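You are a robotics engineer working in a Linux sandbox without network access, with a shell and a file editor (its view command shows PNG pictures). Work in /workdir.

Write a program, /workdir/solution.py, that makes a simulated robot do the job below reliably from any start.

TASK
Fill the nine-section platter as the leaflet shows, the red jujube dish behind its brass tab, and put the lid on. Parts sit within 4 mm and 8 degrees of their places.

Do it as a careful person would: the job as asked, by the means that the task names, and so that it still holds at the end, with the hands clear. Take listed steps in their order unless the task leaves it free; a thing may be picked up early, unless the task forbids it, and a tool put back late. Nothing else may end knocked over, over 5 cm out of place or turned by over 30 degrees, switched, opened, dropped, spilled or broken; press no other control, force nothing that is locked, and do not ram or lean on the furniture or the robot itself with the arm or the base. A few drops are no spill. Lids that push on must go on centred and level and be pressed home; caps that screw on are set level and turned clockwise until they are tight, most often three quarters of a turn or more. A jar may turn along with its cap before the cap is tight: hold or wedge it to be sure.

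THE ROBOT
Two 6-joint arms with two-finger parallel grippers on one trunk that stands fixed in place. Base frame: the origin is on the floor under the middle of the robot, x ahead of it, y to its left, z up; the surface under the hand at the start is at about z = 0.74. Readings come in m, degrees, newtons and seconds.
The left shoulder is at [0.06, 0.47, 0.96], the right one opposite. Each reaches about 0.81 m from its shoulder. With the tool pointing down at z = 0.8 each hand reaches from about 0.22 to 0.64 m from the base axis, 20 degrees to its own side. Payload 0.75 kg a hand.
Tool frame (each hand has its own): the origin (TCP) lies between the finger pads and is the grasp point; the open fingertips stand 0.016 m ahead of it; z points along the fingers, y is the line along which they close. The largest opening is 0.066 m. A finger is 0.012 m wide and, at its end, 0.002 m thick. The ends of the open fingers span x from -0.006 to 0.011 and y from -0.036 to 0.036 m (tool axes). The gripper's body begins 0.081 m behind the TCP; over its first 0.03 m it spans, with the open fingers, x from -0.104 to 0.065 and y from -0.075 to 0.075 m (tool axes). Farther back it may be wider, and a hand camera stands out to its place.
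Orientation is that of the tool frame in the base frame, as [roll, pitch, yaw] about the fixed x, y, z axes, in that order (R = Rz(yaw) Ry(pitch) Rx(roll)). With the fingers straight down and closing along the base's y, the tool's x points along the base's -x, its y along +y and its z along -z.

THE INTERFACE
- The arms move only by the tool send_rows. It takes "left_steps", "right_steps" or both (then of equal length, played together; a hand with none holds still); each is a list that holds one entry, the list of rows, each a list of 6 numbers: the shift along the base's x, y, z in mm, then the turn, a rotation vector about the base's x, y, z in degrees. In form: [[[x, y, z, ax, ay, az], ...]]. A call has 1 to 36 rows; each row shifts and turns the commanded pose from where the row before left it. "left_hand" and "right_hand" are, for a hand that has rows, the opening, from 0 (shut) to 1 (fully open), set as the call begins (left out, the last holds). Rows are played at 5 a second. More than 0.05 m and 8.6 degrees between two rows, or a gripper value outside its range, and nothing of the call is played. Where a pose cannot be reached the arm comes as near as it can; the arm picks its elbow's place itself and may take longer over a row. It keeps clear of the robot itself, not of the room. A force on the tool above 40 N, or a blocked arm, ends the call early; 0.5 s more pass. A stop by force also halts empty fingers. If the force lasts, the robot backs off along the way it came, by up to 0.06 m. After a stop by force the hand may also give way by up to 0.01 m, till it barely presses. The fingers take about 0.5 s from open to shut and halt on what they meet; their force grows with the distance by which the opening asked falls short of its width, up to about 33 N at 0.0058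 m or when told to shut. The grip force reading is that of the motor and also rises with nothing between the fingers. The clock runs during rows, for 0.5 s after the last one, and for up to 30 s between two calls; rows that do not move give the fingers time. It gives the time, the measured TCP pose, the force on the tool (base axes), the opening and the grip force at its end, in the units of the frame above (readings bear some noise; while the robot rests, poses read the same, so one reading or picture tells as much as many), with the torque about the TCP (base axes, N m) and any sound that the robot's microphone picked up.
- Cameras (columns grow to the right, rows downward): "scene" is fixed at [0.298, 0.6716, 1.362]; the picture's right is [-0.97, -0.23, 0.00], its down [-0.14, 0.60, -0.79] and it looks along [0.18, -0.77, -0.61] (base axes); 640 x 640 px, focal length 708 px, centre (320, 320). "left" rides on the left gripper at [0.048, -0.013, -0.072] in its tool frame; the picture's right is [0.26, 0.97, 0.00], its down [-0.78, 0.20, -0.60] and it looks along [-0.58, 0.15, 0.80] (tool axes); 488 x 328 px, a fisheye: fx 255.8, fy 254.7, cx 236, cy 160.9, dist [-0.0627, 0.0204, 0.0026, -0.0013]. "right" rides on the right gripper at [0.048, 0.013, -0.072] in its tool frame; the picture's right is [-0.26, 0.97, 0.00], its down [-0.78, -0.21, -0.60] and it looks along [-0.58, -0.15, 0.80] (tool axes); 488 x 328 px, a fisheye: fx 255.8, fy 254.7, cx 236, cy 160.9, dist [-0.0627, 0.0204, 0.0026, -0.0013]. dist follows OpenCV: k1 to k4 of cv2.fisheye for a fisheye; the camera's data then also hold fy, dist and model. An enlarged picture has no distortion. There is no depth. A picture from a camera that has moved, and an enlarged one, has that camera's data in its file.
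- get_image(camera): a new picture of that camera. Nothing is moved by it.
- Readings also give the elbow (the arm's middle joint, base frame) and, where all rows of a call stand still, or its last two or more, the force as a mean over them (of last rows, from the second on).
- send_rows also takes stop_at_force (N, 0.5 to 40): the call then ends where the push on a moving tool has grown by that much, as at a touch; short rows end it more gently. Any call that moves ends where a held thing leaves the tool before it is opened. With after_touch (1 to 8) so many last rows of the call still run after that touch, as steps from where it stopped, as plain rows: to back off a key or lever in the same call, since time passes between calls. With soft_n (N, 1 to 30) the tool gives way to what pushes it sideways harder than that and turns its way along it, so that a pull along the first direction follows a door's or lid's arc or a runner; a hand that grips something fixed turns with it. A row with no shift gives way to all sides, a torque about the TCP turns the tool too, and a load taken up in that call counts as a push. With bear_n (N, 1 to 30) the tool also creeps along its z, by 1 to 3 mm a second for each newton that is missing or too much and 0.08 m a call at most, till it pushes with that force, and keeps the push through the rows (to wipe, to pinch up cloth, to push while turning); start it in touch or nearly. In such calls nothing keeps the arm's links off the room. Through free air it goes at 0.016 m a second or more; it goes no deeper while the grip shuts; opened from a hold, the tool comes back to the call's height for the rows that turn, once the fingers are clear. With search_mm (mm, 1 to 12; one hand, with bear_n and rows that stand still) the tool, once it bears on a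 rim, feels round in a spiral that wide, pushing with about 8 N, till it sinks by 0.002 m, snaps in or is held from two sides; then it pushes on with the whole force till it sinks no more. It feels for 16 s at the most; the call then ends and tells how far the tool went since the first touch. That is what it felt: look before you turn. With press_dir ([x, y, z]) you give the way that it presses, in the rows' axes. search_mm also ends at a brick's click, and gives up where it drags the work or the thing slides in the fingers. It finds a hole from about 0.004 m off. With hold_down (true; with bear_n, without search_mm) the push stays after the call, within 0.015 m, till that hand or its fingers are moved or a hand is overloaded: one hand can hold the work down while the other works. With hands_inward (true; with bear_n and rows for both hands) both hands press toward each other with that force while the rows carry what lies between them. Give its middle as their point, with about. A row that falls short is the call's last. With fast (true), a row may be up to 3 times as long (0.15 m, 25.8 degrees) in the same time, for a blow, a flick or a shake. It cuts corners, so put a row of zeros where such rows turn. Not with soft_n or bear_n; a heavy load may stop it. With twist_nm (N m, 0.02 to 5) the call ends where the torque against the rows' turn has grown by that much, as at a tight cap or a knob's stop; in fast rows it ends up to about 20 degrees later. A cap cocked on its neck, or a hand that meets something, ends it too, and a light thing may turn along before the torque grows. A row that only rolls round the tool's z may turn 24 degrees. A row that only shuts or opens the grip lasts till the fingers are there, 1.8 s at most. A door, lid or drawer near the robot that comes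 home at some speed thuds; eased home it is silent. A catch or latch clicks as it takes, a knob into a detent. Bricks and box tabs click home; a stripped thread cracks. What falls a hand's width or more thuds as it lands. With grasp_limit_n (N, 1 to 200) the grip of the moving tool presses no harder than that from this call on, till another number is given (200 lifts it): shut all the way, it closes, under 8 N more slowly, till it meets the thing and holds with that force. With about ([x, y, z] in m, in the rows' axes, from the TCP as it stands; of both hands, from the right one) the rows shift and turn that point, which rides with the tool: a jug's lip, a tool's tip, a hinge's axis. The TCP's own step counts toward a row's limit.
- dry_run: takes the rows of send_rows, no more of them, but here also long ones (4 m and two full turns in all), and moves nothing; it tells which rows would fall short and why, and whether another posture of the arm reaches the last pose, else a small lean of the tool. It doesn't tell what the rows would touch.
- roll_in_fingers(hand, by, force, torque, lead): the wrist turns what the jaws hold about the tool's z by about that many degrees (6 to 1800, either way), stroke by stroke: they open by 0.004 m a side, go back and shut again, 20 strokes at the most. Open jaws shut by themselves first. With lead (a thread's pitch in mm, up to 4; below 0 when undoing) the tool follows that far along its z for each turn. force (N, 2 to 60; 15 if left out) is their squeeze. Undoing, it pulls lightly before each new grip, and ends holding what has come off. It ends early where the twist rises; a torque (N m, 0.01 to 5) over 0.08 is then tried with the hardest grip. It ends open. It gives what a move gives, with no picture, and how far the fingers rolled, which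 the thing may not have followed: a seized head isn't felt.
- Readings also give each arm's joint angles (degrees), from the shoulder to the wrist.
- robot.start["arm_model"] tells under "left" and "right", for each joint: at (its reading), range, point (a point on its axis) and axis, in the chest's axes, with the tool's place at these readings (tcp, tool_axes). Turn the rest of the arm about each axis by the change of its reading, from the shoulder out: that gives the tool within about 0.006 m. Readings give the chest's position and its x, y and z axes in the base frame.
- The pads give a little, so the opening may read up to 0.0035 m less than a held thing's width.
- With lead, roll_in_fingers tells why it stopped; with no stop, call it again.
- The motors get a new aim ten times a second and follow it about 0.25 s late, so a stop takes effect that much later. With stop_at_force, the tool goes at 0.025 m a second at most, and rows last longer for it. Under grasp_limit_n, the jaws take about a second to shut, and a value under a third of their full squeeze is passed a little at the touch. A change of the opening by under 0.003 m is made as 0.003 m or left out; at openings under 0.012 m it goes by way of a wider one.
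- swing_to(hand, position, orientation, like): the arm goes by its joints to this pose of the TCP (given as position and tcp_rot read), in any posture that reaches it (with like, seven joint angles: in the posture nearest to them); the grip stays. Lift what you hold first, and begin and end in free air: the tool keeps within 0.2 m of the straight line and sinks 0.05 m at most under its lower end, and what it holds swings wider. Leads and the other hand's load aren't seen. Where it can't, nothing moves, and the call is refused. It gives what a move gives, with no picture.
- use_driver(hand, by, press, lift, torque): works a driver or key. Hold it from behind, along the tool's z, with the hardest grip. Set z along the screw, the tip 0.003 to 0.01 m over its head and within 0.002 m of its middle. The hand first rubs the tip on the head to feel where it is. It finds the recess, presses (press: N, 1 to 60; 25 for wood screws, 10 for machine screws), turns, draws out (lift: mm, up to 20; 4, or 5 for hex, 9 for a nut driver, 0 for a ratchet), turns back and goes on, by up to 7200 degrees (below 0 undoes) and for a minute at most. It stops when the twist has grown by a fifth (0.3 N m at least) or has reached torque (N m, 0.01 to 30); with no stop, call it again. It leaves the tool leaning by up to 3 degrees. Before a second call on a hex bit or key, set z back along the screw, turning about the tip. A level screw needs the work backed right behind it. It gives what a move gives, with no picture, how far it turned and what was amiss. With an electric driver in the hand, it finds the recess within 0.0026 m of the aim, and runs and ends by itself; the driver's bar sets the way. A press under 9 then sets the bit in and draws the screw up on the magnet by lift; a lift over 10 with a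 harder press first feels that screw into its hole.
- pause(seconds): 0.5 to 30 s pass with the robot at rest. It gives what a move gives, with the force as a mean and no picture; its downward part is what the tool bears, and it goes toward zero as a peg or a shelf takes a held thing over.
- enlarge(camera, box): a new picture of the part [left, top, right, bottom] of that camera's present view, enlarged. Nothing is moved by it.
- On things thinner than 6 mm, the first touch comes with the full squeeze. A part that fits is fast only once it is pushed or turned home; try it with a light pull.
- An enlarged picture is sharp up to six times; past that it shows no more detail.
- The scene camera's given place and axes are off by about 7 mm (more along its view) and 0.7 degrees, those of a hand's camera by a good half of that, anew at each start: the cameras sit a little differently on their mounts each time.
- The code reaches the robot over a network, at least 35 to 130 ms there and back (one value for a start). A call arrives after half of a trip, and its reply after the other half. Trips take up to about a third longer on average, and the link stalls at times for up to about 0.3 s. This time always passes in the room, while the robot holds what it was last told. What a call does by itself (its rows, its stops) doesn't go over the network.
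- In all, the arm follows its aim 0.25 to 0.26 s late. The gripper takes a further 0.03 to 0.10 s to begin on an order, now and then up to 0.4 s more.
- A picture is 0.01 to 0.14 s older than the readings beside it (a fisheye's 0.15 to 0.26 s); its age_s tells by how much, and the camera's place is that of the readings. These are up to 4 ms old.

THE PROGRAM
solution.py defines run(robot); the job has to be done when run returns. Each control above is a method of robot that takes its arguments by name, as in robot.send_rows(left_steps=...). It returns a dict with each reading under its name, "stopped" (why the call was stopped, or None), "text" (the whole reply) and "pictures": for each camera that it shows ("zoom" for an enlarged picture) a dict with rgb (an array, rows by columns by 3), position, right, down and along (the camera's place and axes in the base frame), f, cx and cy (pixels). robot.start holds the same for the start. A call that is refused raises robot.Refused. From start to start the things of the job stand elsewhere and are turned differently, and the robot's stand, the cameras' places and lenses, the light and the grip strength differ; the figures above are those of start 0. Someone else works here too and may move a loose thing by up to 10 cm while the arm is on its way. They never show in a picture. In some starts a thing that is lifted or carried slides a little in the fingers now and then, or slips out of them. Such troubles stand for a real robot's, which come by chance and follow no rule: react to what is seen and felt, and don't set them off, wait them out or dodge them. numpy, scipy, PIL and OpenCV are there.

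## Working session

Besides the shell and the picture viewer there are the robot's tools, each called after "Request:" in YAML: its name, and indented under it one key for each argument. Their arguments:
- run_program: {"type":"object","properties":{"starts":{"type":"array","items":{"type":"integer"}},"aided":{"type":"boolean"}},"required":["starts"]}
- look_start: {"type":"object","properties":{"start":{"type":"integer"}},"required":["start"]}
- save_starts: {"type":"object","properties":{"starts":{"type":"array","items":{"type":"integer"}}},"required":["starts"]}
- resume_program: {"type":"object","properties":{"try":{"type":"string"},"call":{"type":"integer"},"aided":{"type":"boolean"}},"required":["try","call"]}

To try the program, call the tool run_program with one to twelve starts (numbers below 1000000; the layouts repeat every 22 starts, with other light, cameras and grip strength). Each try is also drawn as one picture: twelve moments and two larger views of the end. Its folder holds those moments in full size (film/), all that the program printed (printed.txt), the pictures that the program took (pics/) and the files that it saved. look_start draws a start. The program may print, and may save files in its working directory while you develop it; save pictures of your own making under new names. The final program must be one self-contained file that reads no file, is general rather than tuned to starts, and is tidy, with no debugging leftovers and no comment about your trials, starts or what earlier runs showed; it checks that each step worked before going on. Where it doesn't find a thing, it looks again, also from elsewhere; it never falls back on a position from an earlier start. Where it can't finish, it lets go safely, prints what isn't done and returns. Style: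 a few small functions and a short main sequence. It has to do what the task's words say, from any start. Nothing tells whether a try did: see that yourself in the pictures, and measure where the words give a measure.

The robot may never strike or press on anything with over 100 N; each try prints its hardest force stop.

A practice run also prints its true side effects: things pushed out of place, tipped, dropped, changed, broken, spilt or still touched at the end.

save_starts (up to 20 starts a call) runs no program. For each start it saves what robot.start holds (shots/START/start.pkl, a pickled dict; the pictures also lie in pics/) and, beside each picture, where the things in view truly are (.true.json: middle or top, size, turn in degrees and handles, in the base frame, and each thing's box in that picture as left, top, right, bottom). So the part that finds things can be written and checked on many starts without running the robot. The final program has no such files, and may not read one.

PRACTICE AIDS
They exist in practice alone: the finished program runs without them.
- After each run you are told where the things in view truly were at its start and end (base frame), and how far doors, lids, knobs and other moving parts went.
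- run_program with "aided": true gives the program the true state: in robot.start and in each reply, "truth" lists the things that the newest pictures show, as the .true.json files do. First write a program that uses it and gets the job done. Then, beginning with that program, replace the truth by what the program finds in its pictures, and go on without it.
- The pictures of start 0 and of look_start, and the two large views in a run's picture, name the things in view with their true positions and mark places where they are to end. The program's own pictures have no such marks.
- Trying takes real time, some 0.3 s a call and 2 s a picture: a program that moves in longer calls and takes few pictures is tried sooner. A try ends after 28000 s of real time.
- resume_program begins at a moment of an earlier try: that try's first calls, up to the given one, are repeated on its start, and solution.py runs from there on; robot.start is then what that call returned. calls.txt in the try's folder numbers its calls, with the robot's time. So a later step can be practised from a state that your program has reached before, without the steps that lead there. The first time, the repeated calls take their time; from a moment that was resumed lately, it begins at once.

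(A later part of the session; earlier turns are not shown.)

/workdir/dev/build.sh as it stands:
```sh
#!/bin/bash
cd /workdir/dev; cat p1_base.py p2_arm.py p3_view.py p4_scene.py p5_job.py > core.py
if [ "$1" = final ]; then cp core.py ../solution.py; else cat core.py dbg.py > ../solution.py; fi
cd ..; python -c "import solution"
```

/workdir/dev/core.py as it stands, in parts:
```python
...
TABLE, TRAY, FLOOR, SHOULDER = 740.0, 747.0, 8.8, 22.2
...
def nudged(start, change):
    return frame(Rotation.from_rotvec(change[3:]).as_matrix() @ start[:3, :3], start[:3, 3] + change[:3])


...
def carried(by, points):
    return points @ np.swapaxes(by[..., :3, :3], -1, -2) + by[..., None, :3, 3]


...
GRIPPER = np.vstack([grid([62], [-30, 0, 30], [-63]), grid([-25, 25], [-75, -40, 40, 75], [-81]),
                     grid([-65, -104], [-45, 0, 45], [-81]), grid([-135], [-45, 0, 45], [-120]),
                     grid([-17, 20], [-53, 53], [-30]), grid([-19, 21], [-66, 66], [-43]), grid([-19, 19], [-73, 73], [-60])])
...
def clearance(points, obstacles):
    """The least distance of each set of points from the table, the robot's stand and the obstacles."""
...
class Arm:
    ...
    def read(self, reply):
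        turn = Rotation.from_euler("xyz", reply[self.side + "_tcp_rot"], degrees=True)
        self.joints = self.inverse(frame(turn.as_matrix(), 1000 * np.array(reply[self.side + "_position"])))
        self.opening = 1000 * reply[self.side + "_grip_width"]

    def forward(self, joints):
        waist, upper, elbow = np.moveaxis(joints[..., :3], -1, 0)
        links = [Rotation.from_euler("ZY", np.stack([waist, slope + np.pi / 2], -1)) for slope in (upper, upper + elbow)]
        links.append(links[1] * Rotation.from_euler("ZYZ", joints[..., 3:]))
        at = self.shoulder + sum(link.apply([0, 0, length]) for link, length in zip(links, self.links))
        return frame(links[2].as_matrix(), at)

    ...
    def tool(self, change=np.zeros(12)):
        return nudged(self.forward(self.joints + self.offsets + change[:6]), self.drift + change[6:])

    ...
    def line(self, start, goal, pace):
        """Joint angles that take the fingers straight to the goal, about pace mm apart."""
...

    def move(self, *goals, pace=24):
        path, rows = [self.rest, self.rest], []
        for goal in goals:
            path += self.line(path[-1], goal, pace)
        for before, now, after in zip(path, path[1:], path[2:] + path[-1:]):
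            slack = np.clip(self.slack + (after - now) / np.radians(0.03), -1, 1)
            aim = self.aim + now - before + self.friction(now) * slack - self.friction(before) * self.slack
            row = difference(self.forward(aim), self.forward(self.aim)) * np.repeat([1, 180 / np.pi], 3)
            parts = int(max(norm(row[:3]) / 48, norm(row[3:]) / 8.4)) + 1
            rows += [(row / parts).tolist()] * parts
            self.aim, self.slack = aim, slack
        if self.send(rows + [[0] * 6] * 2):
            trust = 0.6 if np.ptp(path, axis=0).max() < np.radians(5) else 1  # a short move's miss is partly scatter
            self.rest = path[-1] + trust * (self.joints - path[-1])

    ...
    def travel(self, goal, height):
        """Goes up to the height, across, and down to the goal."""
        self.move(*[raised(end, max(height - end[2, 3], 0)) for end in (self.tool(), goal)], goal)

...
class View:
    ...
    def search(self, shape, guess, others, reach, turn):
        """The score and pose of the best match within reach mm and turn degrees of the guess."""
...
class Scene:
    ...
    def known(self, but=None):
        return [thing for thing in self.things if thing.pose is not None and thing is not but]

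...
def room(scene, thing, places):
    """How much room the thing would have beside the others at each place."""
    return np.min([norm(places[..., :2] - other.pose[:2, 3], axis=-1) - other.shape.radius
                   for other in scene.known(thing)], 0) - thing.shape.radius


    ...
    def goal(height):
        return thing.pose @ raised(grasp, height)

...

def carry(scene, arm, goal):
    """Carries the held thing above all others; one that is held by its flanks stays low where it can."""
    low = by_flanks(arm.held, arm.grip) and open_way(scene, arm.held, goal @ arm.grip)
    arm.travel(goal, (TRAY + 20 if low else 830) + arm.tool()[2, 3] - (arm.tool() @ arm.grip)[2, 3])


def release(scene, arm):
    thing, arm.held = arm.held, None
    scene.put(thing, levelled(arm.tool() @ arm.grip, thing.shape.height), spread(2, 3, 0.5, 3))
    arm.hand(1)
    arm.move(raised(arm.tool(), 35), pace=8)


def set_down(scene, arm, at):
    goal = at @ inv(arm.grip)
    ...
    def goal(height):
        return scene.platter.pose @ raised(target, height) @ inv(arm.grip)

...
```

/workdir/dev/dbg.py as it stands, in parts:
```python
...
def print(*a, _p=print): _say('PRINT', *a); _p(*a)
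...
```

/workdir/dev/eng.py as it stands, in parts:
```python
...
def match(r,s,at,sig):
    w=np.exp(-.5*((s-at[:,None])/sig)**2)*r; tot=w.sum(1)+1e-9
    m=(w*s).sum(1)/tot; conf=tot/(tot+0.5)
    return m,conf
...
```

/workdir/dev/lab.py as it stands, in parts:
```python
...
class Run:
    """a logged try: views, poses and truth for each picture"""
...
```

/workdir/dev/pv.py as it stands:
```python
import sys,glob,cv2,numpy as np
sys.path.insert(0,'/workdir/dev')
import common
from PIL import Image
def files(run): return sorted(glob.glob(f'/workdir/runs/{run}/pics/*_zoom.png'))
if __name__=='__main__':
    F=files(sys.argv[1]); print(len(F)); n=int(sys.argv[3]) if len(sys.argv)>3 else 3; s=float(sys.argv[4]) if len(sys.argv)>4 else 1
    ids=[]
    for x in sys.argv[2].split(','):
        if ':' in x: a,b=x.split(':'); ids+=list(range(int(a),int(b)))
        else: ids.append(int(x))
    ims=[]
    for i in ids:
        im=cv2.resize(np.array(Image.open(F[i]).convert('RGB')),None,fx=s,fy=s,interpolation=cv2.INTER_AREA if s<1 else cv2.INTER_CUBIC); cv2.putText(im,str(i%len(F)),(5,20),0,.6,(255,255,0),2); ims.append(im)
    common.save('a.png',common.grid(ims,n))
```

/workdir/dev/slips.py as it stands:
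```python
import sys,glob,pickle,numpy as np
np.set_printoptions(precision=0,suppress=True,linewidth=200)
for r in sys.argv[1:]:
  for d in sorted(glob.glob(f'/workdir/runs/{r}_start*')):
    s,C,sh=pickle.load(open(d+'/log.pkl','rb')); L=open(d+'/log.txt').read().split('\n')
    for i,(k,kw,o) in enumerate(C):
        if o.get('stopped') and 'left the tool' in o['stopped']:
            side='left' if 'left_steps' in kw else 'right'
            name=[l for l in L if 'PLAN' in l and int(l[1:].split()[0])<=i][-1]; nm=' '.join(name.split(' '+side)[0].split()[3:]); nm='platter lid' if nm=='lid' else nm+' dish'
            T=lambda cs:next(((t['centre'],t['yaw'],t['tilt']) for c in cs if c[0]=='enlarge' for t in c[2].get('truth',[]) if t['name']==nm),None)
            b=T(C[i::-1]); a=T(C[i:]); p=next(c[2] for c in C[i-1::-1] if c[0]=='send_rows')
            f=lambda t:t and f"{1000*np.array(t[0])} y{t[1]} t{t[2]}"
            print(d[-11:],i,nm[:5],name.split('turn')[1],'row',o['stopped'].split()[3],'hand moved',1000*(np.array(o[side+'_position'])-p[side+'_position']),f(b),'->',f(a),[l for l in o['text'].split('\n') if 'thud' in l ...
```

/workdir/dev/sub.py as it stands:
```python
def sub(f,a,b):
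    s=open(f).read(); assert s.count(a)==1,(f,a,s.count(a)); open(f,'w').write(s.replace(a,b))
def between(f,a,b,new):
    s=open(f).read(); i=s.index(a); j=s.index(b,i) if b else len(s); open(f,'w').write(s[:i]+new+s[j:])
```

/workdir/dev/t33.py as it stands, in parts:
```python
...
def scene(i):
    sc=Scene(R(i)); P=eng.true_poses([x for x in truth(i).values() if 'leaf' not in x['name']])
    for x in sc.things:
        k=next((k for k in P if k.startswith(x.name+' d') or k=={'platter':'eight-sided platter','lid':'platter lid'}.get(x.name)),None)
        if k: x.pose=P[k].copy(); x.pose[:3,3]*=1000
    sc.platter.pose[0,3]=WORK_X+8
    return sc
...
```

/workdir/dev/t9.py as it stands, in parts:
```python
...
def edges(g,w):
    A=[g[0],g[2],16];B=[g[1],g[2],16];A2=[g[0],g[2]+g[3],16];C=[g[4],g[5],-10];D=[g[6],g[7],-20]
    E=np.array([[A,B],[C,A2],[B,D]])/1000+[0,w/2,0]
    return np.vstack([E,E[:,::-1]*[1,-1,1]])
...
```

Request:
run_program:
  starts: [138,139,140,141,142,143,144,145,146,147,148,149]
  aided: true

```text
start 138: the program ran to its end; ended at 917 s after 389 calls; force stops 0; side effects: none; picture: runs/026_start138/film.png
truly, at the start (base frame, m): eight-sided platter middle [0.563, -0.099, 0.757], turned -89.0 degrees; jujube dish middle [0.565, 0.107, 0.767], turned -91.0 degrees; pine nut dish middle [0.575, -0.28, 0.767], turned -94.0 degrees; pumpkin seed dish middle [0.481, 0.22, 0.767], turned -88.0 degrees; persimmon dish middle [0.481, -0.28, 0.767], turned -87.0 degrees; black bean dish middle [0.669, 0.22, 0.767], turned -94.0 degrees; ginkgo dish middle [0.479, 0.097, 0.767], turned 79.0 degrees; sweet potato dish middle [0.669, -0.28, 0.767], turned -87.0 degrees; chestnut dish middle [0.575, 0.22,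 0.767], turned -94.0 degrees; rice sweet dish middle [0.669, 0.11, 0.775], turned -88.0 degrees; platter lid middle [0.567, -0.476, 0.779], turned -84.0 degrees; slim dish tray middle [0.575, -0.28, 0.745], turned -90.0 degrees; wide dish tray middle [0.575, 0.165, 0.745], turned -90.0 degrees
truly, at the end (base frame, m): eight-sided platter middle [0.57, -0.1, 0.757], turned -88.0 degrees; jujube dish middle [0.515, -0.103, 0.769], turned -88.0 degrees; pumpkin seed dish middle [0.581, -0.163, 0.769], turned 2.0 degrees; persimmon dish middle [0.624, -0.142, 0.769], turned 47.0 degrees; black bean dish middle [0.641, -0.097, 0.769], turned 92.0 degrees; ginkgo dish middle [0.621, -0.053, 0.769], turned 137.0 degrees; chestnut dish middle [0.53, -0.057, 0.769], turned -133.0 degrees; rice sweet dish middle [0.577, -0.099, 0.777], turned -133.0 degrees; platter lid middle [0.579, -0.1, 0.801], turned 92.0 degrees; slim dish tray middle [0.575, -0.28, 0.745], turned -90.0 degrees; wide dish tray middle [0.575, 0.165, 0.745], turned -90.0 degrees
Trying again: the left hand does not get there.
calls 389 pics 112 cpu 176

start 139: the program ran to its end; ended at 808 s after 334 calls; force stops 0; side effects: none; picture: runs/026_start139/film.png
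truly, at the start (base frame, m): eight-sided platter middle [0.532, -0.046, 0.757], turned -92.0 degrees; jujube dish middle [0.525, 0.16, 0.767], turned -87.0 degrees; pine nut dish middle [0.508, -0.234, 0.767], turned -92.0 degrees; pumpkin seed dish middle [0.431, 0.27, 0.767], turned -88.0 degrees; persimmon dish middle [0.414, -0.236, 0.767], turned -85.0 degrees; black bean dish middle [0.619, 0.27, 0.767], turned -94.0 degrees; ginkgo dish middle [0.431, 0.16, 0.767], turned -88.0 degrees; sweet potato dish middle [0.602, -0.231, 0.767], turned -85.0 degrees; chestnut dish middle [0.525, 0.27, 0.767], turned -94.0 degrees; rice sweet dish middle [0.619, 0.16, 0.775], turned -88.0 degrees; platter lid middle [0.552, -0.425, 0.779], turned -89.0 degrees; slim dish tray middle [0.508, -0.234, 0.745], turned -88.0 degrees; wide dish tray middle [0.525, 0.215, 0.745], turned -90.0 degrees
truly, at the end (base frame, m): eight-sided platter middle [0.539, -0.045, 0.757], turned -91.0 degrees; jujube dish middle [0.483, -0.044, 0.769], turned -91.0 degrees; pine nut dish middle [0.5, -0.088, 0.769], turned -46.0 degrees; pumpkin seed dish middle [0.544, -0.109, 0.769], turned -1.0 degrees; persimmon dish middle [0.59, -0.092, 0.769], turned 44.0 degrees; black bean dish middle [0.609, -0.047, 0.769], turned 89.0 degrees; ginkgo dish middle [0.592, -0.002, 0.769], turned 134.0 degrees; chestnut dish middle [0.502, 0.001, 0.769], turned -136.0 degrees; rice sweet dish middle [0.546, -0.046, 0.777], turned -46.0 degrees; platter lid middle [0.548, -0.046, 0.801], turned 89.0 degrees; slim dish tray middle [0.508, -0.234, 0.745], turned -88.0 degrees; wide dish tray middle [0.525, 0.215, 0.745], turned -90.0 degrees
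Trying again: the pumpkin seed is not where it should be.
calls 334 pics 111 cpu 183

start 140: the program ran to its end; ended at 844 s after 353 calls; force stops 0; side effects: none; picture: runs/026_start140/film.png
truly, at the start (base frame, m): eight-sided platter middle [0.56, 0.01, 0.757], turned -90.0 degrees; jujube dish middle [0.572, 0.207, 0.767], turned -91.0 degrees; pine nut dish middle [0.558, -0.181, 0.767], turned -89.0 degrees; pumpkin seed dish middle [0.485, 0.322, 0.767], turned -92.0 degrees; persimmon dish middle [0.465, -0.189, 0.767], turned -82.0 degrees; black bean dish middle [0.673, 0.311, 0.767], turned -98.0 degrees; ginkgo dish middle [0.478, 0.213, 0.767], turned -92.0 degrees; sweet potato dish middle [0.652, -0.173, 0.767], turned -82.0 degrees; chestnut dish middle [0.579, 0.317, 0.767], turned -98.0 degrees; rice sweet dish middle [0.666, 0.201, 0.775], turned -92.0 degrees; platter lid middle [0.607, -0.375, 0.779], turned -91.0 degrees; wide dish tray middle [0.575, 0.262, 0.745], turned -94.0 degrees; slim dish tray middle [0.558, -0.181, 0.745], turned -85.0 degrees
truly, at the end (base frame, m): eight-sided platter middle [0.567, 0.012, 0.757], turned -90.0 degrees; jujube dish middle [0.512, 0.012, 0.769], turned -90.0 degrees; pumpkin seed dish middle [0.574, -0.051, 0.769], turned 0.0 degrees; persimmon dish middle [0.619, -0.032, 0.769], turned 45.0 degrees; black bean dish middle [0.637, 0.012, 0.769], turned 90.0 degrees; ginkgo dish middle [0.618, 0.057, 0.769], turned 135.0 degrees; sweet potato dish middle [0.574, 0.075, 0.769], turned -180.0 degrees; chestnut dish middle [0.529, 0.057, 0.769], turned -135.0 degrees; rice sweet dish middle [0.574, 0.012, 0.777], turned -180.0 degrees; platter lid middle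 [0.576, 0.012, 0.801], turned 45.0 degrees; wide dish tray middle [0.575, 0.262, 0.745], turned -94.0 degrees; slim dish tray middle [0.559, -0.181, 0.745], turned -85.0 degrees
calls 353 pics 106 cpu 167

start 141: the program ran to its end; ended at 782 s after 328 calls; force stops 0; side effects: none; picture: runs/026_start141/film.png
truly, at the start (base frame, m): eight-sided platter middle [0.533, -0.035, 0.757], turned -86.0 degrees; jujube dish middle [0.525, 0.16, 0.767], turned -87.0 degrees; pine nut dish middle [0.537, -0.23, 0.767], turned -93.0 degrees; pumpkin seed dish middle [0.431, 0.27, 0.767], turned -88.0 degrees; persimmon dish middle [0.437, -0.244, 0.767], turned -178.0 degrees; black bean dish middle [0.619, 0.27, 0.767], turned -94.0 degrees; ginkgo dish middle [0.431, 0.16, 0.767], turned -88.0 degrees; sweet potato dish middle [0.631, -0.229, 0.767], turned -86.0 degrees; chestnut dish middle [0.525, 0.27, 0.767], turned -94.0 degrees; rice sweet dish middle [0.619, 0.16, 0.775], turned -88.0 degrees; platter lid middle [0.52, -0.425, 0.779], turned -90.0 degrees; slim dish tray middle [0.537, -0.23, 0.745], turned -89.0 degrees; wide dish tray middle [0.525, 0.215, 0.745], turned -90.0 degrees
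truly, at the end (base frame, m): eight-sided platter middle [0.541, -0.031, 0.757], turned -87.0 degrees; jujube dish middle [0.486, -0.034, 0.769], turned -86.0 degrees; pine nut dish middle [0.506, -0.078, 0.769], turned -41.0 degrees; pumpkin seed dish middle [0.551, -0.094, 0.769], turned 3.0 degrees; persimmon dish middle [0.596, -0.073, 0.769], turned 49.0 degrees; black bean dish middle [0.611, -0.027, 0.769], turned 93.0 degrees; ginkgo dish middle [0.589, 0.017, 0.769], turned 138.0 degrees; chestnut dish middle [0.501, 0.012, 0.769], turned -131.0 degrees; rice sweet dish middle [0.548, -0.031, 0.777], turned -131.0 degrees; platter lid middle [0.55, -0.03, 0.801], turned 93.0 degrees; slim dish tray middle [0.537, -0.23, 0.745], turned -89.0 degrees; wide dish tray middle [0.525, 0.215, 0.745], turned -90.0 degrees
calls 328 pics 108 cpu 175

start 142: the program ran to its end; ended at 1405 s after 571 calls; force stops 0; side effects: none; picture: runs/026_start142/film.png
truly, at the start (base frame, m): eight-sided platter middle [0.51, -0.04, 0.757], turned -90.0 degrees; jujube dish middle [0.523, 0.155, 0.767], turned -88.0 degrees; pine nut dish middle [0.496, -0.222, 0.767], turned -95.0 degrees; pumpkin seed dish middle [0.431, 0.267, 0.767], turned -89.0 degrees; persimmon dish middle [0.402, -0.22, 0.767], turned -88.0 degrees; black bean dish middle [0.619, 0.264, 0.767], turned -95.0 degrees; ginkgo dish middle [0.429, 0.157, 0.767], turned -89.0 degrees; sweet potato dish middle [0.606, -0.214, 0.767], turned -144.0 degrees; chestnut dish middle [0.525, 0.265, 0.767], turned -95.0 degrees; rice sweet dish middle [0.617, 0.154, 0.775], turned -89.0 degrees; platter lid middle [0.506, -0.42, 0.779], turned -80.0 degrees; slim dish tray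 middle [0.497, -0.222, 0.745], turned -91.0 degrees
truly, at the end (base frame, m): eight-sided platter middle [0.347, -0.038, 0.757], turned -90.0 degrees; jujube dish middle [0.292, -0.038, 0.769], turned -90.0 degrees; pine nut dish middle [0.31, -0.083, 0.769], turned -46.0 degrees; pumpkin seed dish middle [0.355, -0.102, 0.769], turned -1.0 degrees; persimmon dish middle [0.401, -0.083, 0.769], turned 45.0 degrees; black bean dish middle [0.419, -0.039, 0.769], turned 89.0 degrees; ginkgo dish middle [0.4, 0.006, 0.769], turned 135.0 degrees; sweet potato dish middle [0.355, 0.026, 0.769], turned 180.0 degrees; chestnut dish middle [0.311, 0.006, 0.769], turned -136.0 degrees; rice sweet dish middle [0.681, 0.146, 0.777], turned -90.0 degrees; platter lid middle [0.506, -0.42, 0.779], turned -80.0 degrees; slim dish tray middle [0.497, -0.222, 0.745], turned -91.0 degrees; wide dish tray middle [0.524, 0.21, 0.745], turned -91.0 degrees
Trying again: the jujube is not where it should be.
Trying again: the left arm stopped: stopped in row 6 (left hand): the held thing left the tool; the commanded pose is now the measured one.
Trying again: the rice sweet is nowhere to be seen.
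Trying again: the rice sweet is nowhere to be seen.
Trying again: the rice sweet is nowhere to be seen.
Trying again: the rice sweet is nowhere to be seen.
Given up: the rice sweet is nowhere to be seen. Not in place: lid, rice sweet.
calls 571 pics 195 cpu 306

start 143: the program ran to its end; ended at 816 s after 364 calls; force stops 0; side effects: none; picture: runs/026_start143/film.png
truly, at the start (base frame, m): eight-sided platter middle [0.569, 0.005, 0.757], turned -91.0 degrees; jujube dish middle [0.578, 0.203, 0.767], turned -90.0 degrees; pine nut dish middle [0.575, -0.18, 0.767], turned -94.0 degrees; pumpkin seed dish middle [0.489, 0.317, 0.767], turned -91.0 degrees; persimmon dish middle [0.481, -0.18, 0.767], turned -87.0 degrees; black bean dish middle [0.676, 0.309, 0.767], turned -97.0 degrees; ginkgo dish middle [0.484, 0.207, 0.767], turned -91.0 degrees; sweet potato dish middle [0.665, -0.207, 0.767], turned 117.0 degrees; chestnut dish middle [0.583, 0.313, 0.767], turned -97.0 degrees; rice sweet dish middle [0.672, 0.199, 0.775], turned -91.0 degrees; platter lid middle [0.57, -0.375, 0.779], turned -90.0 degrees; slim dish tray middle [0.575, -0.18, 0.745], turned -90.0 degrees
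truly, at the end (base frame, m): eight-sided platter middle [0.575, 0.002, 0.757], turned -91.0 degrees; jujube dish middle [0.519, 0.003, 0.769], turned -91.0 degrees; pumpkin seed dish middle [0.581, -0.061, 0.769], turned -1.0 degrees; chestnut dish middle [0.538, 0.047, 0.769], turned -136.0 degrees; rice sweet dish middle [0.582, 0.002, 0.777], turned 179.0 degrees; platter lid middle [0.584, 0.002, 0.801], turned 89.0 degrees; wide dish tray middle [0.58, 0.258, 0.745], turned -93.0 degrees; slim dish tray middle [0.575, -0.18, 0.745], turned -90.0 degrees
Trying again: the left hand does not get there.
Trying again: the left arm stopped: stopped in row 8 (left hand): the held thing left the tool; the commanded pose is now the measured one.
calls 364 pics 111 cpu 163

start 144: the program ran to its end; ended at 956 s after 415 calls; force stops 0; side effects: none; picture: runs/026_start144/film.png
truly, at the start (base frame, m): eight-sided platter middle [0.541, -0.047, 0.757], turned -91.0 degrees; jujube dish middle [0.531, 0.16, 0.767], turned -89.0 degrees; pine nut dish middle [0.525, -0.23, 0.767], turned -94.0 degrees; pumpkin seed dish middle [0.442, 0.274, 0.767], turned -90.0 degrees; persimmon dish middle [0.431, -0.23, 0.767], turned -87.0 degrees; black bean dish middle [0.63, 0.266, 0.767], turned -96.0 degrees; ginkgo dish middle [0.437, 0.164, 0.767], turned -90.0 degrees; sweet potato dish middle [0.619, -0.23, 0.767], turned -87.0 degrees; chestnut dish middle [0.536, 0.27, 0.767], turned -96.0 degrees; rice sweet dish middle [0.636, 0.146, 0.775], turned -153.0 degrees; platter lid middle [0.518, -0.419, 0.779], turned -93.0 degrees; slim dish tray middle [0.525, -0.23, 0.745], turned -90.0 degrees; wide dish tray middle [0.533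, 0.215, 0.745], turned -92.0 degrees
truly, at the end (base frame, m): eight-sided platter middle [0.548, -0.046, 0.757], turned -92.0 degrees; jujube dish middle [0.493, -0.044, 0.769], turned -91.0 degrees; pumpkin seed dish middle [0.553, -0.109, 0.769], turned -2.0 degrees; persimmon dish middle [0.599, -0.094, 0.769], turned 43.0 degrees; black bean dish middle [0.619, -0.049, 0.769], turned 88.0 degrees; ginkgo dish middle [0.602, -0.004, 0.769], turned 133.0 degrees; chestnut dish middle [0.512, 0.0, 0.769], turned -137.0 degrees; rice sweet dish middle [0.555, -0.047, 0.777], turned 178.0 degrees; platter lid middle [0.557, -0.047, 0.801], turned 88.0 degrees; slim dish tray middle [0.525, -0.23, 0.745], turned -90.0 degrees; wide dish tray middle [0.533, 0.215, 0.745], turned -92.0 degrees
Trying again: the right arm stopped: stopped in row 6 (right hand): the held thing left the tool; the commanded pose is now the measured one.
Trying again: the right arm stopped: stopped in row 6 (right hand): the held thing left the tool; the commanded pose is now the measured one.
Trying again: the rice sweet is not where it should be.
Trying again: the right arm stopped: stopped in row 8 (right hand): the held thing left the tool; the commanded pose is now the measured one.
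calls 415 pics 126 cpu 199

start 145: the program ran to its end; ended at 764 s after 322 calls; force stops 0; side effects: none; picture: runs/026_start145/film.png
truly, at the start (base frame, m): eight-sided platter middle [0.517, -0.04, 0.757], turned -88.0 degrees; jujube dish middle [0.525, 0.16, 0.767], turned -87.0 degrees; pine nut dish middle [0.499, -0.233, 0.767], turned -94.0 degrees; pumpkin seed dish middle [0.431, 0.27, 0.767], turned -88.0 degrees; persimmon dish middle [0.405, -0.233, 0.767], turned -87.0 degrees; black bean dish middle [0.634, 0.26, 0.767], turned -79.0 degrees; ginkgo dish middle [0.431, 0.16, 0.767], turned -88.0 degrees; sweet potato dish middle [0.593, -0.233, 0.767], turned -87.0 degrees; chestnut dish middle [0.525, 0.27, 0.767], turned -94.0 degrees; rice sweet dish middle [0.619, 0.16, 0.775], turned -88.0 degrees; platter lid middle [0.516, -0.427, 0.779], turned -88.0 degrees; wide dish tray middle [0.525, 0.215, 0.745], turned -90.0 degrees; slim dish tray middle [0.499, -0.233, 0.745], turned -90.0 degrees
truly, at the end (base frame, m): eight-sided platter middle [0.52, -0.045, 0.757], turned -89.0 degrees; jujube dish middle [0.465, -0.046, 0.769], turned -88.0 degrees; pine nut dish middle [0.483, -0.091, 0.769], turned -44.0 degrees; pumpkin seed dish middle [0.528, -0.109, 0.769], turned 1.0 degrees; persimmon dish middle [0.573, -0.089, 0.769], turned 46.0 degrees; black bean dish middle [0.591, -0.043, 0.769], turned 91.0 degrees; ginkgo dish middle [0.571, 0.001, 0.769], turned 137.0 degrees; chestnut dish middle [0.482, -0.001, 0.769], turned -134.0 degrees; rice sweet dish middle [0.528, -0.045, 0.777], turned -89.0 degrees; platter lid middle [0.529, -0.045, 0.801], turned 91.0 degrees; slim dish tray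 middle [0.499, -0.233, 0.745], turned -90.0 degrees; wide dish tray middle [0.526, 0.215, 0.745], turned -90.0 degrees
Trying again: the pumpkin seed is not where it should be.
calls 322 pics 107 cpu 168

start 146: the program ran to its end; ended at 762 s after 321 calls; force stops 0; side effects: none; picture: runs/026_start146/film.png
truly, at the start (base frame, m): eight-sided platter middle [0.568, 0.007, 0.757], turned -91.0 degrees; jujube dish middle [0.585, 0.204, 0.767], turned -84.0 degrees; pine nut dish middle [0.579, -0.175, 0.767], turned -93.0 degrees; pumpkin seed dish middle [0.486, 0.309, 0.767], turned -85.0 degrees; persimmon dish middle [0.485, -0.176, 0.767], turned -86.0 degrees; black bean dish middle [0.674, 0.318, 0.767], turned -91.0 degrees; ginkgo dish middle [0.491, 0.199, 0.767], turned -85.0 degrees; sweet potato dish middle [0.673, -0.174, 0.767], turned -86.0 degrees; chestnut dish middle [0.58, 0.314, 0.767], turned -91.0 degrees; rice sweet dish middle [0.679, 0.208, 0.775], turned -85.0 degrees; platter lid middle [0.599, -0.369, 0.779], turned -86.0 degrees; slim dish tray middle [0.579, -0.175, 0.745], turned -89.0 degrees
truly, at the end (base frame, m): eight-sided platter middle [0.575, 0.005, 0.757], turned -90.0 degrees; jujube dish middle [0.519, 0.005, 0.769], turned -90.0 degrees; pumpkin seed dish middle [0.582, -0.058, 0.769], turned 0.0 degrees; chestnut dish middle [0.537, 0.049, 0.769], turned -135.0 degrees; platter lid middle [0.584, 0.004, 0.801], turned 90.0 degrees; wide dish tray middle [0.583, 0.259, 0.745], turned -87.0 degrees; slim dish tray middle [0.579, -0.175, 0.745], turned -89.0 degrees
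calls 321 pics 103 cpu 160

start 147: the program ran to its end; ended at 767 s after 337 calls; force stops 0; side effects: none; picture: runs/026_start147/film.png
truly, at the start (base frame, m): eight-sided platter middle [0.54, -0.035, 0.757], turned -92.0 degrees; jujube dish middle [0.526, 0.137, 0.767], turned -135.0 degrees; pine nut dish middle [0.509, -0.231, 0.767], turned -88.0 degrees; pumpkin seed dish middle [0.431, 0.27, 0.767], turned -88.0 degrees; persimmon dish middle [0.416, -0.241, 0.767], turned -81.0 degrees; black bean dish middle [0.619, 0.27, 0.767], turned -94.0 degrees; ginkgo dish middle [0.431, 0.16, 0.767], turned -88.0 degrees; sweet potato dish middle [0.602, -0.22, 0.767], turned -81.0 degrees; chestnut dish middle [0.525, 0.27, 0.767], turned -94.0 degrees; rice sweet dish middle [0.634, 0.161, 0.775], turned -107.0 degrees; platter lid middle [0.52, -0.425, 0.779], turned -90.0 degrees; slim dish tray middle [0.509, -0.231, 0.745], turned -84.0 degrees; wide dish tray middle [0.525, 0.215, 0.745], turned -90.0 degrees
truly, at the end (base frame, m): eight-sided platter middle [0.543, -0.033, 0.757], turned -92.0 degrees; jujube dish middle [0.487, -0.031, 0.769], turned -92.0 degrees; pine nut dish middle [0.504, -0.076, 0.769], turned -47.0 degrees; pumpkin seed dish middle [0.547, -0.097, 0.769], turned -2.0 degrees; persimmon dish middle [0.593, -0.079, 0.769], turned 42.0 degrees; black bean dish middle [0.613, -0.036, 0.769], turned 88.0 degrees; ginkgo dish middle [0.597, 0.01, 0.769], turned 133.0 degrees; chestnut dish middle [0.507, 0.013, 0.769], turned -137.0 degrees; rice sweet dish middle [0.55, -0.034, 0.777], turned 178.0 degrees; platter lid middle [0.552, -0.034, 0.801], turned 88.0 degrees; slim dish tray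 middle [0.509, -0.231, 0.745], turned -84.0 degrees; wide dish tray middle [0.525, 0.215, 0.745], turned -90.0 degrees
calls 337 pics 109 cpu 170

start 148: the program ran to its end; ended at 823 s after 371 calls; force stops 0; side effects: none; picture: runs/026_start148/film.png
truly, at the start (base frame, m): eight-sided platter middle [0.539, -0.032, 0.757], turned -89.0 degrees; jujube dish middle [0.531, 0.164, 0.767], turned -89.0 degrees; pine nut dish middle [0.514, -0.226, 0.767], turned -89.0 degrees; pumpkin seed dish middle [0.441, 0.278, 0.767], turned -90.0 degrees; persimmon dish middle [0.421, -0.235, 0.767], turned -82.0 degrees; black bean dish middle [0.629, 0.271, 0.767], turned -96.0 degrees; ginkgo dish middle [0.437, 0.168, 0.767], turned -90.0 degrees; sweet potato dish middle [0.608, -0.218, 0.767], turned -82.0 degrees; chestnut dish middle [0.535, 0.274, 0.767], turned -96.0 degrees; rice sweet dish middle [0.625, 0.161, 0.775], turned -90.0 degrees; platter lid middle [0.545, -0.421, 0.779], turned -92.0 degrees; wide dish tray middle [0.533, 0.219, 0.745], turned -92.0 degrees; slim dish tray middle [0.514, -0.226, 0.745], turned -85.0 degrees
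truly, at the end (base frame, m): eight-sided platter middle [0.546, -0.035, 0.757], turned -89.0 degrees; jujube dish middle [0.491, -0.037, 0.769], turned -89.0 degrees; pine nut dish middle [0.51, -0.081, 0.769], turned -44.0 degrees; pumpkin seed dish middle [0.555, -0.097, 0.769], turned 1.0 degrees; persimmon dish middle [0.6, -0.079, 0.769], turned 46.0 degrees; black bean dish middle [0.617, -0.034, 0.769], turned 91.0 degrees; ginkgo dish middle [0.598, 0.011, 0.769], turned 136.0 degrees; chestnut dish middle [0.509, 0.008, 0.769], turned -134.0 degrees; rice sweet dish middle [0.554, -0.035, 0.777], turned -89.0 degrees; platter lid middle [0.556, -0.035, 0.801], turned 91.0 degrees; slim dish tray middle [0.515, -0.226, 0.745], turned -85.0 degrees; wide dish tray middle [0.533, 0.219, 0.745], turned -92.0 degrees
Trying again: the ginkgo is not where it should be.
Trying again: the left arm stopped: stopped in row 15 (left hand): the held thing left the tool; the commanded pose is now the measured one.
calls 371 pics 113 cpu 165

start 149: the program ran to its end; ended at 784 s after 338 calls; force stops 0; side effects: none; picture: runs/026_start149/film.png
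truly, at the start (base frame, m): eight-sided platter middle [0.575, 0.001, 0.757], turned -91.0 degrees; jujube dish middle [0.58, 0.201, 0.767], turned -85.0 degrees; pine nut dish middle [0.559, -0.187, 0.767], turned -90.0 degrees; pumpkin seed dish middle [0.481, 0.307, 0.767], turned -86.0 degrees; persimmon dish middle [0.465, -0.193, 0.767], turned -83.0 degrees; black bean dish middle [0.669, 0.315, 0.767], turned -92.0 degrees; ginkgo dish middle [0.486, 0.197, 0.767], turned -86.0 degrees; sweet potato dish middle [0.652, -0.181, 0.767], turned -83.0 degrees; chestnut dish middle [0.575, 0.311, 0.767], turned -92.0 degrees; rice sweet dish middle [0.674, 0.205, 0.775], turned -86.0 degrees; platter lid middle [0.57, -0.376, 0.779], turned -89.0 degrees; wide dish tray middle [0.577, 0.256, 0.745], turned -88.0 degrees; slim dish tray middle [0.559, -0.187, 0.745], turned -86.0 degrees
truly, at the end (base frame, m): eight-sided platter middle [0.577, -0.004, 0.757], turned -93.0 degrees; jujube dish middle [0.522, -0.002, 0.769], turned -93.0 degrees; pine nut dish middle [0.538, -0.046, 0.769], turned -48.0 degrees; pumpkin seed dish middle [0.581, -0.068, 0.769], turned -3.0 degrees; persimmon dish middle [0.627, -0.052, 0.769], turned 42.0 degrees; black bean dish middle [0.647, -0.007, 0.769], turned 87.0 degrees; ginkgo dish middle [0.631, 0.039, 0.769], turned 132.0 degrees; chestnut dish middle [0.541, 0.043, 0.769], turned -138.0 degrees; rice sweet dish middle [0.584, -0.004, 0.777], turned 178.0 degrees; platter lid middle [0.586, -0.005, 0.801], turned 87.0 degrees; wide dish tray middle [0.578, 0.256, 0.745], turned -88.0 degrees; slim dish tray middle [0.559, -0.187, 0.745], turned -86.0 degrees
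calls 338 pics 103 cpu 160
```

```bash
cd /workdir/dev; python summ.py 026 0 | cut -c1-120; awk '/PLAN rice/{f=1} f' ../runs/026_start142/log.txt | cut -c1-190 | head -40; python slips.py 026; grep -n "PLAN rice" ../runs/026_start14[24]/log.txt
```

```text
026_start138 calls 389 reseat 0 F22 truth 10 ok
026_start139 calls 334 reseat 0 F24 truth 10 ok
026_start140 calls 353 reseat 0 F19 truth 10 ok
026_start141 calls 328 reseat 0 F19 truth 10 ok
026_start142 calls 571 reseat 1 F17 truth 10 BAD {'rice swee': [374.0, 0.0, 111.0], 'platter l': [411.0, -22.0, 0.0]}
026_start143 calls 364 reseat 0 F19 truth 10 ok
026_start144 calls 415 reseat 2 F21 truth 10 ok
026_start145 calls 322 reseat 0 F23 truth 10 ok
026_start146 calls 321 reseat 1 F21 truth 10 ok
026_start147 calls 337 reseat 0 F23 truth 10 ok
026_start148 calls 371 reseat 1 F18 truth 10 ok
026_start149 calls 338 reseat 0 F22 truth 10 ok
[299 p91] PLAN rice sweet left at [631.5 157.1 746.7] turn -90 lean 24 seat tilt1
[300 p91]   move left miss [ 0.6 -0.7 -0.8 -0.8 -1.5  0.5] F [ 1.3 -0.6  1.1] w65.9
[301 p92] look left rice:1.00/44 EX:1.00/44+0,t0 | rice err[ 4.   6.4 -0.5]0
[302 p92]   move left miss [-2.5  1.6 -4.   0.3  0.5 -0.2] F [-4.7  2.8  0.1] w65.9
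[303 p92]   move left miss [ 1.1 -0.5  0.   0.   0.1 -0.3] F [-5.8  3.6  0.5] w65.9
[304 p93] look left rice:0.98/52 EX:0.98/52+0,t0 | rice err[ 4.   6.5 -0.6]0
[305 p93]   move left miss [ 2.3 -1.2  2.9 -0.2 -0.3 -0. ] F [ 1.2 -0.6  1.5] w65.9
[306 p93]   move left miss [-0.1 -0.7  4.1 -0.2 -0.4  0.1] F [ 6.5 -3.3 -2. ] w65.9
[307 p93]   move left miss [-2.3  0.  -2.8  0.   0.3  0. ] F [-6.6  2.6  0. ] w65.9
[308 p93]   move left miss [ 0.5  1.9 -2.   0.   0.3  0. ] F [-6.7  3.6  0.1] w65.9
[309 p93]   move left miss [ 2.   1.7  2.9  0.2 -0.3 -0. ] F [ 3.2 -1.1 -2. ] w65.9
[310 p93]   move left miss [ 1.5  0.7  1.5 -0.1 -0.3  0.2] F [ 0.8 -0.1  0.2] w65.9
[311 p93]   hand 0 w57.2 32.9
[312 p93]   move left miss [-1.8  0.6 -4.4  0.4  0.6 -0.1] F [-0.2 -0.4 -2.7] w57.2
[313 p94] look left EX:0.98/49+1,t1 | rice err[ 3.7  7.7 -1.2]0 TILT1
[313 p94] PICKED rice sweet grip [-0.7 -0.8  0.9 -0.3 -0.3  0. ]
[314 p94] STOPPED stopped in row 6 (left hand): the held thing left the tool; the commanded pose is now the measured one
[315 p94]   hand 1 w65.9 0.1
[316 p94]   move right miss [-0.1 -0.3 -0.2  0.2  0.  -0. ] F [2.5 1.1 1.2] w65.9
[317 p94]   hand 0 w0.0 25.2
[318 p94]   hand 1 w65.6 0.0
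[319 p94]   move left miss [ 0.1  0.  -6.8  0.2  0.4 -0. ] F [-5.5  2.9 -0.6] w65.6
[319 p94] PRINT Trying again: the left arm stopped: stopped in row 6 (left hand): the held thing left the tool; the commanded pose is now the measured one.
[320 p94]   move left miss [ 2.3 -0.9  4.5  1.4 -0.6 -0.3] F [-0.3  1.1 -2. ] w65.6
[321 p95] look left  |
[321 p95] discover !rice:0.64/2 !rice:0.65/2 missing 1
[321 p95] recover missing 1
[322 p95]   move left miss [-5.9  1.2 -0.2  0.   0.   0.6] F [ 4.1 -3.9 -0.7] w65.6
[323 p96] look left  |
[323 p96] discover missing 1
[323 p96] recover missing 1
[324 p96]   move left miss [ 1.2 -1.4  0.  -0.7 -0.1  0.2] F [-0.1 -0.4 -2.2] w65.6
[325 p97] look left  |
[325 p97] discover !rice:0.63/2 missing 1
[325 p97] recover missing 1
[326 p97]   move left miss [ 0.8  2.3  1.3  0.7 -0.1  0.1] F [-1.6  2.7  0.5] w65.6
[327 p98] look left  |
[327 p98] discover missing 1
[327 p98] recover missing 1
[328 p98]   move left miss [-0.3 -0.2 -3.3  0.6  0.4 -0.4] F [-3.4  4.7 -1.6] w65.6
26_start142 313 rice   -90 lean 24 seat tilt1 row 6 hand moved [-25. -22.  66.] [627. 152. 796.] y-90.0 t1 -> [681. 146. 777.] y-90.0 t111 []
26_start143 228 ginkg  -90 lean 10 seat tilt0 row 8 hand moved [ -8. -26.  60.] [482. 208. 791.] y-91.0 t0 -> [482. 195. 767.] y-95.0 t0 []
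26_start144 47 persi  90 lean 0 seat tilt0 row 6 hand moved [-4. 12. 50.] [ 429. -229.  791.] y-87.0 t0 -> [ 435. -228.  767.] y-85.0 t0 []
26_start144 63 persi  90 lean 0 seat tilt0 row 6 hand moved [-3.  9. 48.] [ 435. -228.  792.] y-85.0 t0 -> [ 444. -228.  767.] y-85.0 t0 []
26_start144 360 platt  -0 lean 0 seat tilt0 row 8 hand moved [-17.  48.  71.] [ 518. -419.  779.] y-93.0 t0 -> [ 515. -404.  779.] y-86.0 t0 []
26_start148 245 black  180 lean 10 spot [315. 210.] tilt0 row 15 hand moved [-266.  -57.    9.] [627. 272. 789.] y-96.0 t0 -> [410. 220. 769.] y-64.0 t5 []
../runs/026_start142/log.txt:367:[299 p91] PLAN rice sweet left at [631.5 157.1 746.7] turn -90 lean 24 seat tilt1
../runs/026_start144/log.txt:393:[318 p101] PLAN rice sweet left at [635.8 147.7 746.4] turn -45 lean 30 seat tilt0
../runs/026_start144/log.txt:406:[327 p104] PLAN rice sweet left at [597.9 228.  746.7] turn 90 lean -10 seat tilt0
```

```bash
cd /workdir/dev; cat > t51.py <<'E'
import sys,re
from lab import *
rows=[]
for dd in sorted(glob.glob('/workdir/runs/02[2456]*'))[::2]:
    run=dd.split('/')[-1]; R=Run(run); L=open(dd+'/log.txt').read().split('\n')
    for j,l in enumerate(L):
        if 'PLAN' in l: pl=l
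        m=re.match(r'\[(\d+) p(\d+)\] PICKED (.*) grip',l)
        if not m or 'move' not in L[j+1]: continue
        a=int(m[1]); b=int(L[j+1][1:].split()[0]); side='left' if ' left at' in pl else 'right'
        arm=next(x for x in R.sc.arms if x.side==side); arm.read(R.C[a-1][2] if R.C[a-1][0]!='enlarge' else R.C[a-2][2]); j0=arm.joints; arm.read(R.C[b-1][2]); j1=arm.joints
        T=arm.forward(np.array(arm.line(j0,arm.forward(j1),24))); up=arm.forward(j0)[:3,:3].T@[0,0,1]
        tilt=np.degrees(np.arccos((T[:,:3,:3]@up)[:,2].clip(-1,1)))
        dz=float(re.search(r'miss \[ *(\S+) +(\S+) +(\S+)',L[j+1])[3])
        rows.append((m[3][:4],'seat' if 'seat' in pl else 'spot',tilt.max(),dz,re.search('lean (\S+)',pl)[1]))
for key in sorted({r[:2] for r in rows}):
    x=np.array([r[2:4] for r in rows if r[:2]==key]); print(key,len(x),'tilt',np.percentile(x[:,0],[50,90,100]).round(),'dz',np.percentile(x[:,1],[0,10,50,100]).round())
E
python t51.py 2>&1 | tail -20
```

```text
/workdir/dev/t51.py:15: SyntaxWarning: invalid escape sequence '\S'
  rows.append((m[3][:4],'seat' if 'seat' in pl else 'spot',tilt.max(),dz,re.search('lean (\S+)',pl)[1]))
('blac', 'seat') 18 tilt [ 2. 12. 15.] dz [-16. -15. -11.   7.]
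('blac', 'spot') 17 tilt [ 8. 12. 13.] dz [2. 4. 6. 9.]
('ches', 'seat') 18 tilt [0. 1. 1.] dz [-3. -2. -1.  2.]
('gink', 'seat') 18 tilt [ 6.  9. 13.] dz [-4. -4. -3.  1.]
('juju', 'seat') 18 tilt [2. 3. 4.] dz [-1. -0.  2.  7.]
('lid', 'seat') 19 tilt [5. 7. 8.] dz [-8. -4. -2.  1.]
('pers', 'seat') 19 tilt [3. 6. 9.] dz [-7. -6. -4. -1.]
('pine', 'seat') 18 tilt [1. 2. 2.] dz [-2.  1.  3.  5.]
('pump', 'seat') 18 tilt [ 9. 22. 26.] dz [-14. -12.   3.   8.]
('pump', 'spot') 15 tilt [1. 2. 2.] dz [-1. -1.  1.  3.]
('rice', 'seat') 18 tilt [ 3.  7. 10.] dz [-1. -1.  4.  8.]
('swee', 'seat') 18 tilt [18. 24. 26.] dz [-16. -13.  -1.   6.]
('swee', 'spot') 5 tilt [16. 19. 20.] dz [ 3.  3.  4. 11.]
```

```bash
cd /workdir/dev; cp core.py core_v26.py; python - <<'E'
from sub import *
between('p5_job.py','def carry(','def release(','''def carry(scene, arm, goal):
    """Carries the held thing low for as long as the way is open, and from there on above all others."""
    way = arm.course(goal)
    way[:, 2, 3] += TRAY + 22 - carried(way @ arm.grip, arm.held.shape.edges[:, 0])[..., 2].min(1)
    blocked = room(scene, arm.held, (way @ arm.grip)[:, :3, 3]) < 0
    blocked |= clearance(carried(way, GRIPPER), scene.known(arm.held)) < 10
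    if not blocked.any():
        return arm.move(*way, goal)
    if blocked.argmax() > 2:
        arm.move(*way[:blocked.argmax() - 1])
    arm.travel(goal, 830 + arm.tool()[2, 3] - (arm.tool() @ arm.grip)[2, 3])


''')
sub('p2_arm.py','''    def move(self, *goals, pace=24):''','''    def course(self, goal):
        """Tool poses along the straight way to the goal."""
        return np.array([nudged(self.forward(joints + self.offsets), self.drift) for joints in self.line(self.rest, goal, 22)])

    def move(self, *goals, pace=24):''')
E
./build.sh; grep -n "open_way\|by_flanks" p5_job.py
```

```text
18:def by_flanks(thing, holds):
29:def open_way(scene, thing, ends):
48:    detour = 4 + onward[:, None] + by_flanks(thing, rough) * np.where(open_way(scene, thing, spots), 3, 25)[:, None]
```

Request:
run_program:
  starts: [142,146]
  aided: true

```text
start 142: the program ran to its end; ended at 1124 s after 484 calls; force stops 0; side effects: none; picture: runs/027_start142/film.png
truly, at the start (base frame, m): eight-sided platter middle [0.51, -0.04, 0.757], turned -90.0 degrees; jujube dish middle [0.523, 0.155, 0.767], turned -88.0 degrees; pine nut dish middle [0.496, -0.222, 0.767], turned -95.0 degrees; pumpkin seed dish middle [0.431, 0.267, 0.767], turned -89.0 degrees; persimmon dish middle [0.402, -0.22, 0.767], turned -88.0 degrees; black bean dish middle [0.619, 0.264, 0.767], turned -95.0 degrees; ginkgo dish middle [0.429, 0.157, 0.767], turned -89.0 degrees; sweet potato dish middle [0.606, -0.214, 0.767], turned -144.0 degrees; chestnut dish middle [0.525, 0.265, 0.767], turned -95.0 degrees; rice sweet dish middle [0.617, 0.154, 0.775], turned -89.0 degrees; platter lid middle [0.506, -0.42, 0.779], turned -80.0 degrees; slim dish tray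 middle [0.497, -0.222, 0.745], turned -91.0 degrees
truly, at the end (base frame, m): eight-sided platter middle [0.517, -0.036, 0.757], turned -84.0 degrees; jujube dish middle [0.463, -0.042, 0.769], turned -84.0 degrees; pumpkin seed dish middle [0.531, -0.098, 0.769], turned 6.0 degrees; ginkgo dish middle [0.564, 0.015, 0.769], turned 141.0 degrees; chestnut dish middle [0.476, 0.004, 0.769], turned -129.0 degrees; platter lid middle [0.526, -0.036, 0.801], turned 96.0 degrees; slim dish tray middle [0.497, -0.222, 0.745], turned -91.0 degrees; wide dish tray middle [0.526, 0.21, 0.745], turned -91.0 degrees
Trying again: the right arm stopped: stopped in row 7 (right hand): the held thing left the tool; the commanded pose is now the measured one.
Trying again: the pumpkin seed is not where it should be.
Trying again: the right arm stopped: stopped in row 7 (right hand): the held thing left the tool; the commanded pose is now the measured one.
Trying again: the left arm stopped: stopped in row 12 (left hand): the held thing left the tool; the commanded pose is now the measured one.
Trying again: the left hand does not get there.
calls 484 pics 136 cpu 243

start 146: the program ran to its end; ended at 757 s after 334 calls; force stops 0; side effects: none; picture: runs/027_start146/film.png
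truly, at the start (base frame, m): eight-sided platter middle [0.568, 0.007, 0.757], turned -91.0 degrees; jujube dish middle [0.585, 0.204, 0.767], turned -84.0 degrees; pine nut dish middle [0.579, -0.175, 0.767], turned -93.0 degrees; pumpkin seed dish middle [0.486, 0.309, 0.767], turned -85.0 degrees; persimmon dish middle [0.485, -0.176, 0.767], turned -86.0 degrees; black bean dish middle [0.674, 0.318, 0.767], turned -91.0 degrees; ginkgo dish middle [0.491, 0.199, 0.767], turned -85.0 degrees; sweet potato dish middle [0.673, -0.174, 0.767], turned -86.0 degrees; chestnut dish middle [0.58, 0.314, 0.767], turned -91.0 degrees; rice sweet dish middle [0.679, 0.208, 0.775], turned -85.0 degrees; platter lid middle [0.599, -0.369, 0.779], turned -86.0 degrees; slim dish tray middle [0.579, -0.175, 0.745], turned -89.0 degrees
truly, at the end (base frame, m): eight-sided platter middle [0.574, 0.006, 0.757], turned -90.0 degrees; jujube dish middle [0.518, 0.006, 0.769], turned -90.0 degrees; pumpkin seed dish middle [0.58, -0.058, 0.769], turned -1.0 degrees; chestnut dish middle [0.537, 0.05, 0.769], turned -135.0 degrees; platter lid middle [0.583, 0.005, 0.801], turned 90.0 degrees; wide dish tray middle [0.583, 0.259, 0.745], turned -87.0 degrees; slim dish tray middle [0.579, -0.175, 0.745], turned -89.0 degrees
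calls 334 pics 100 cpu 131
```

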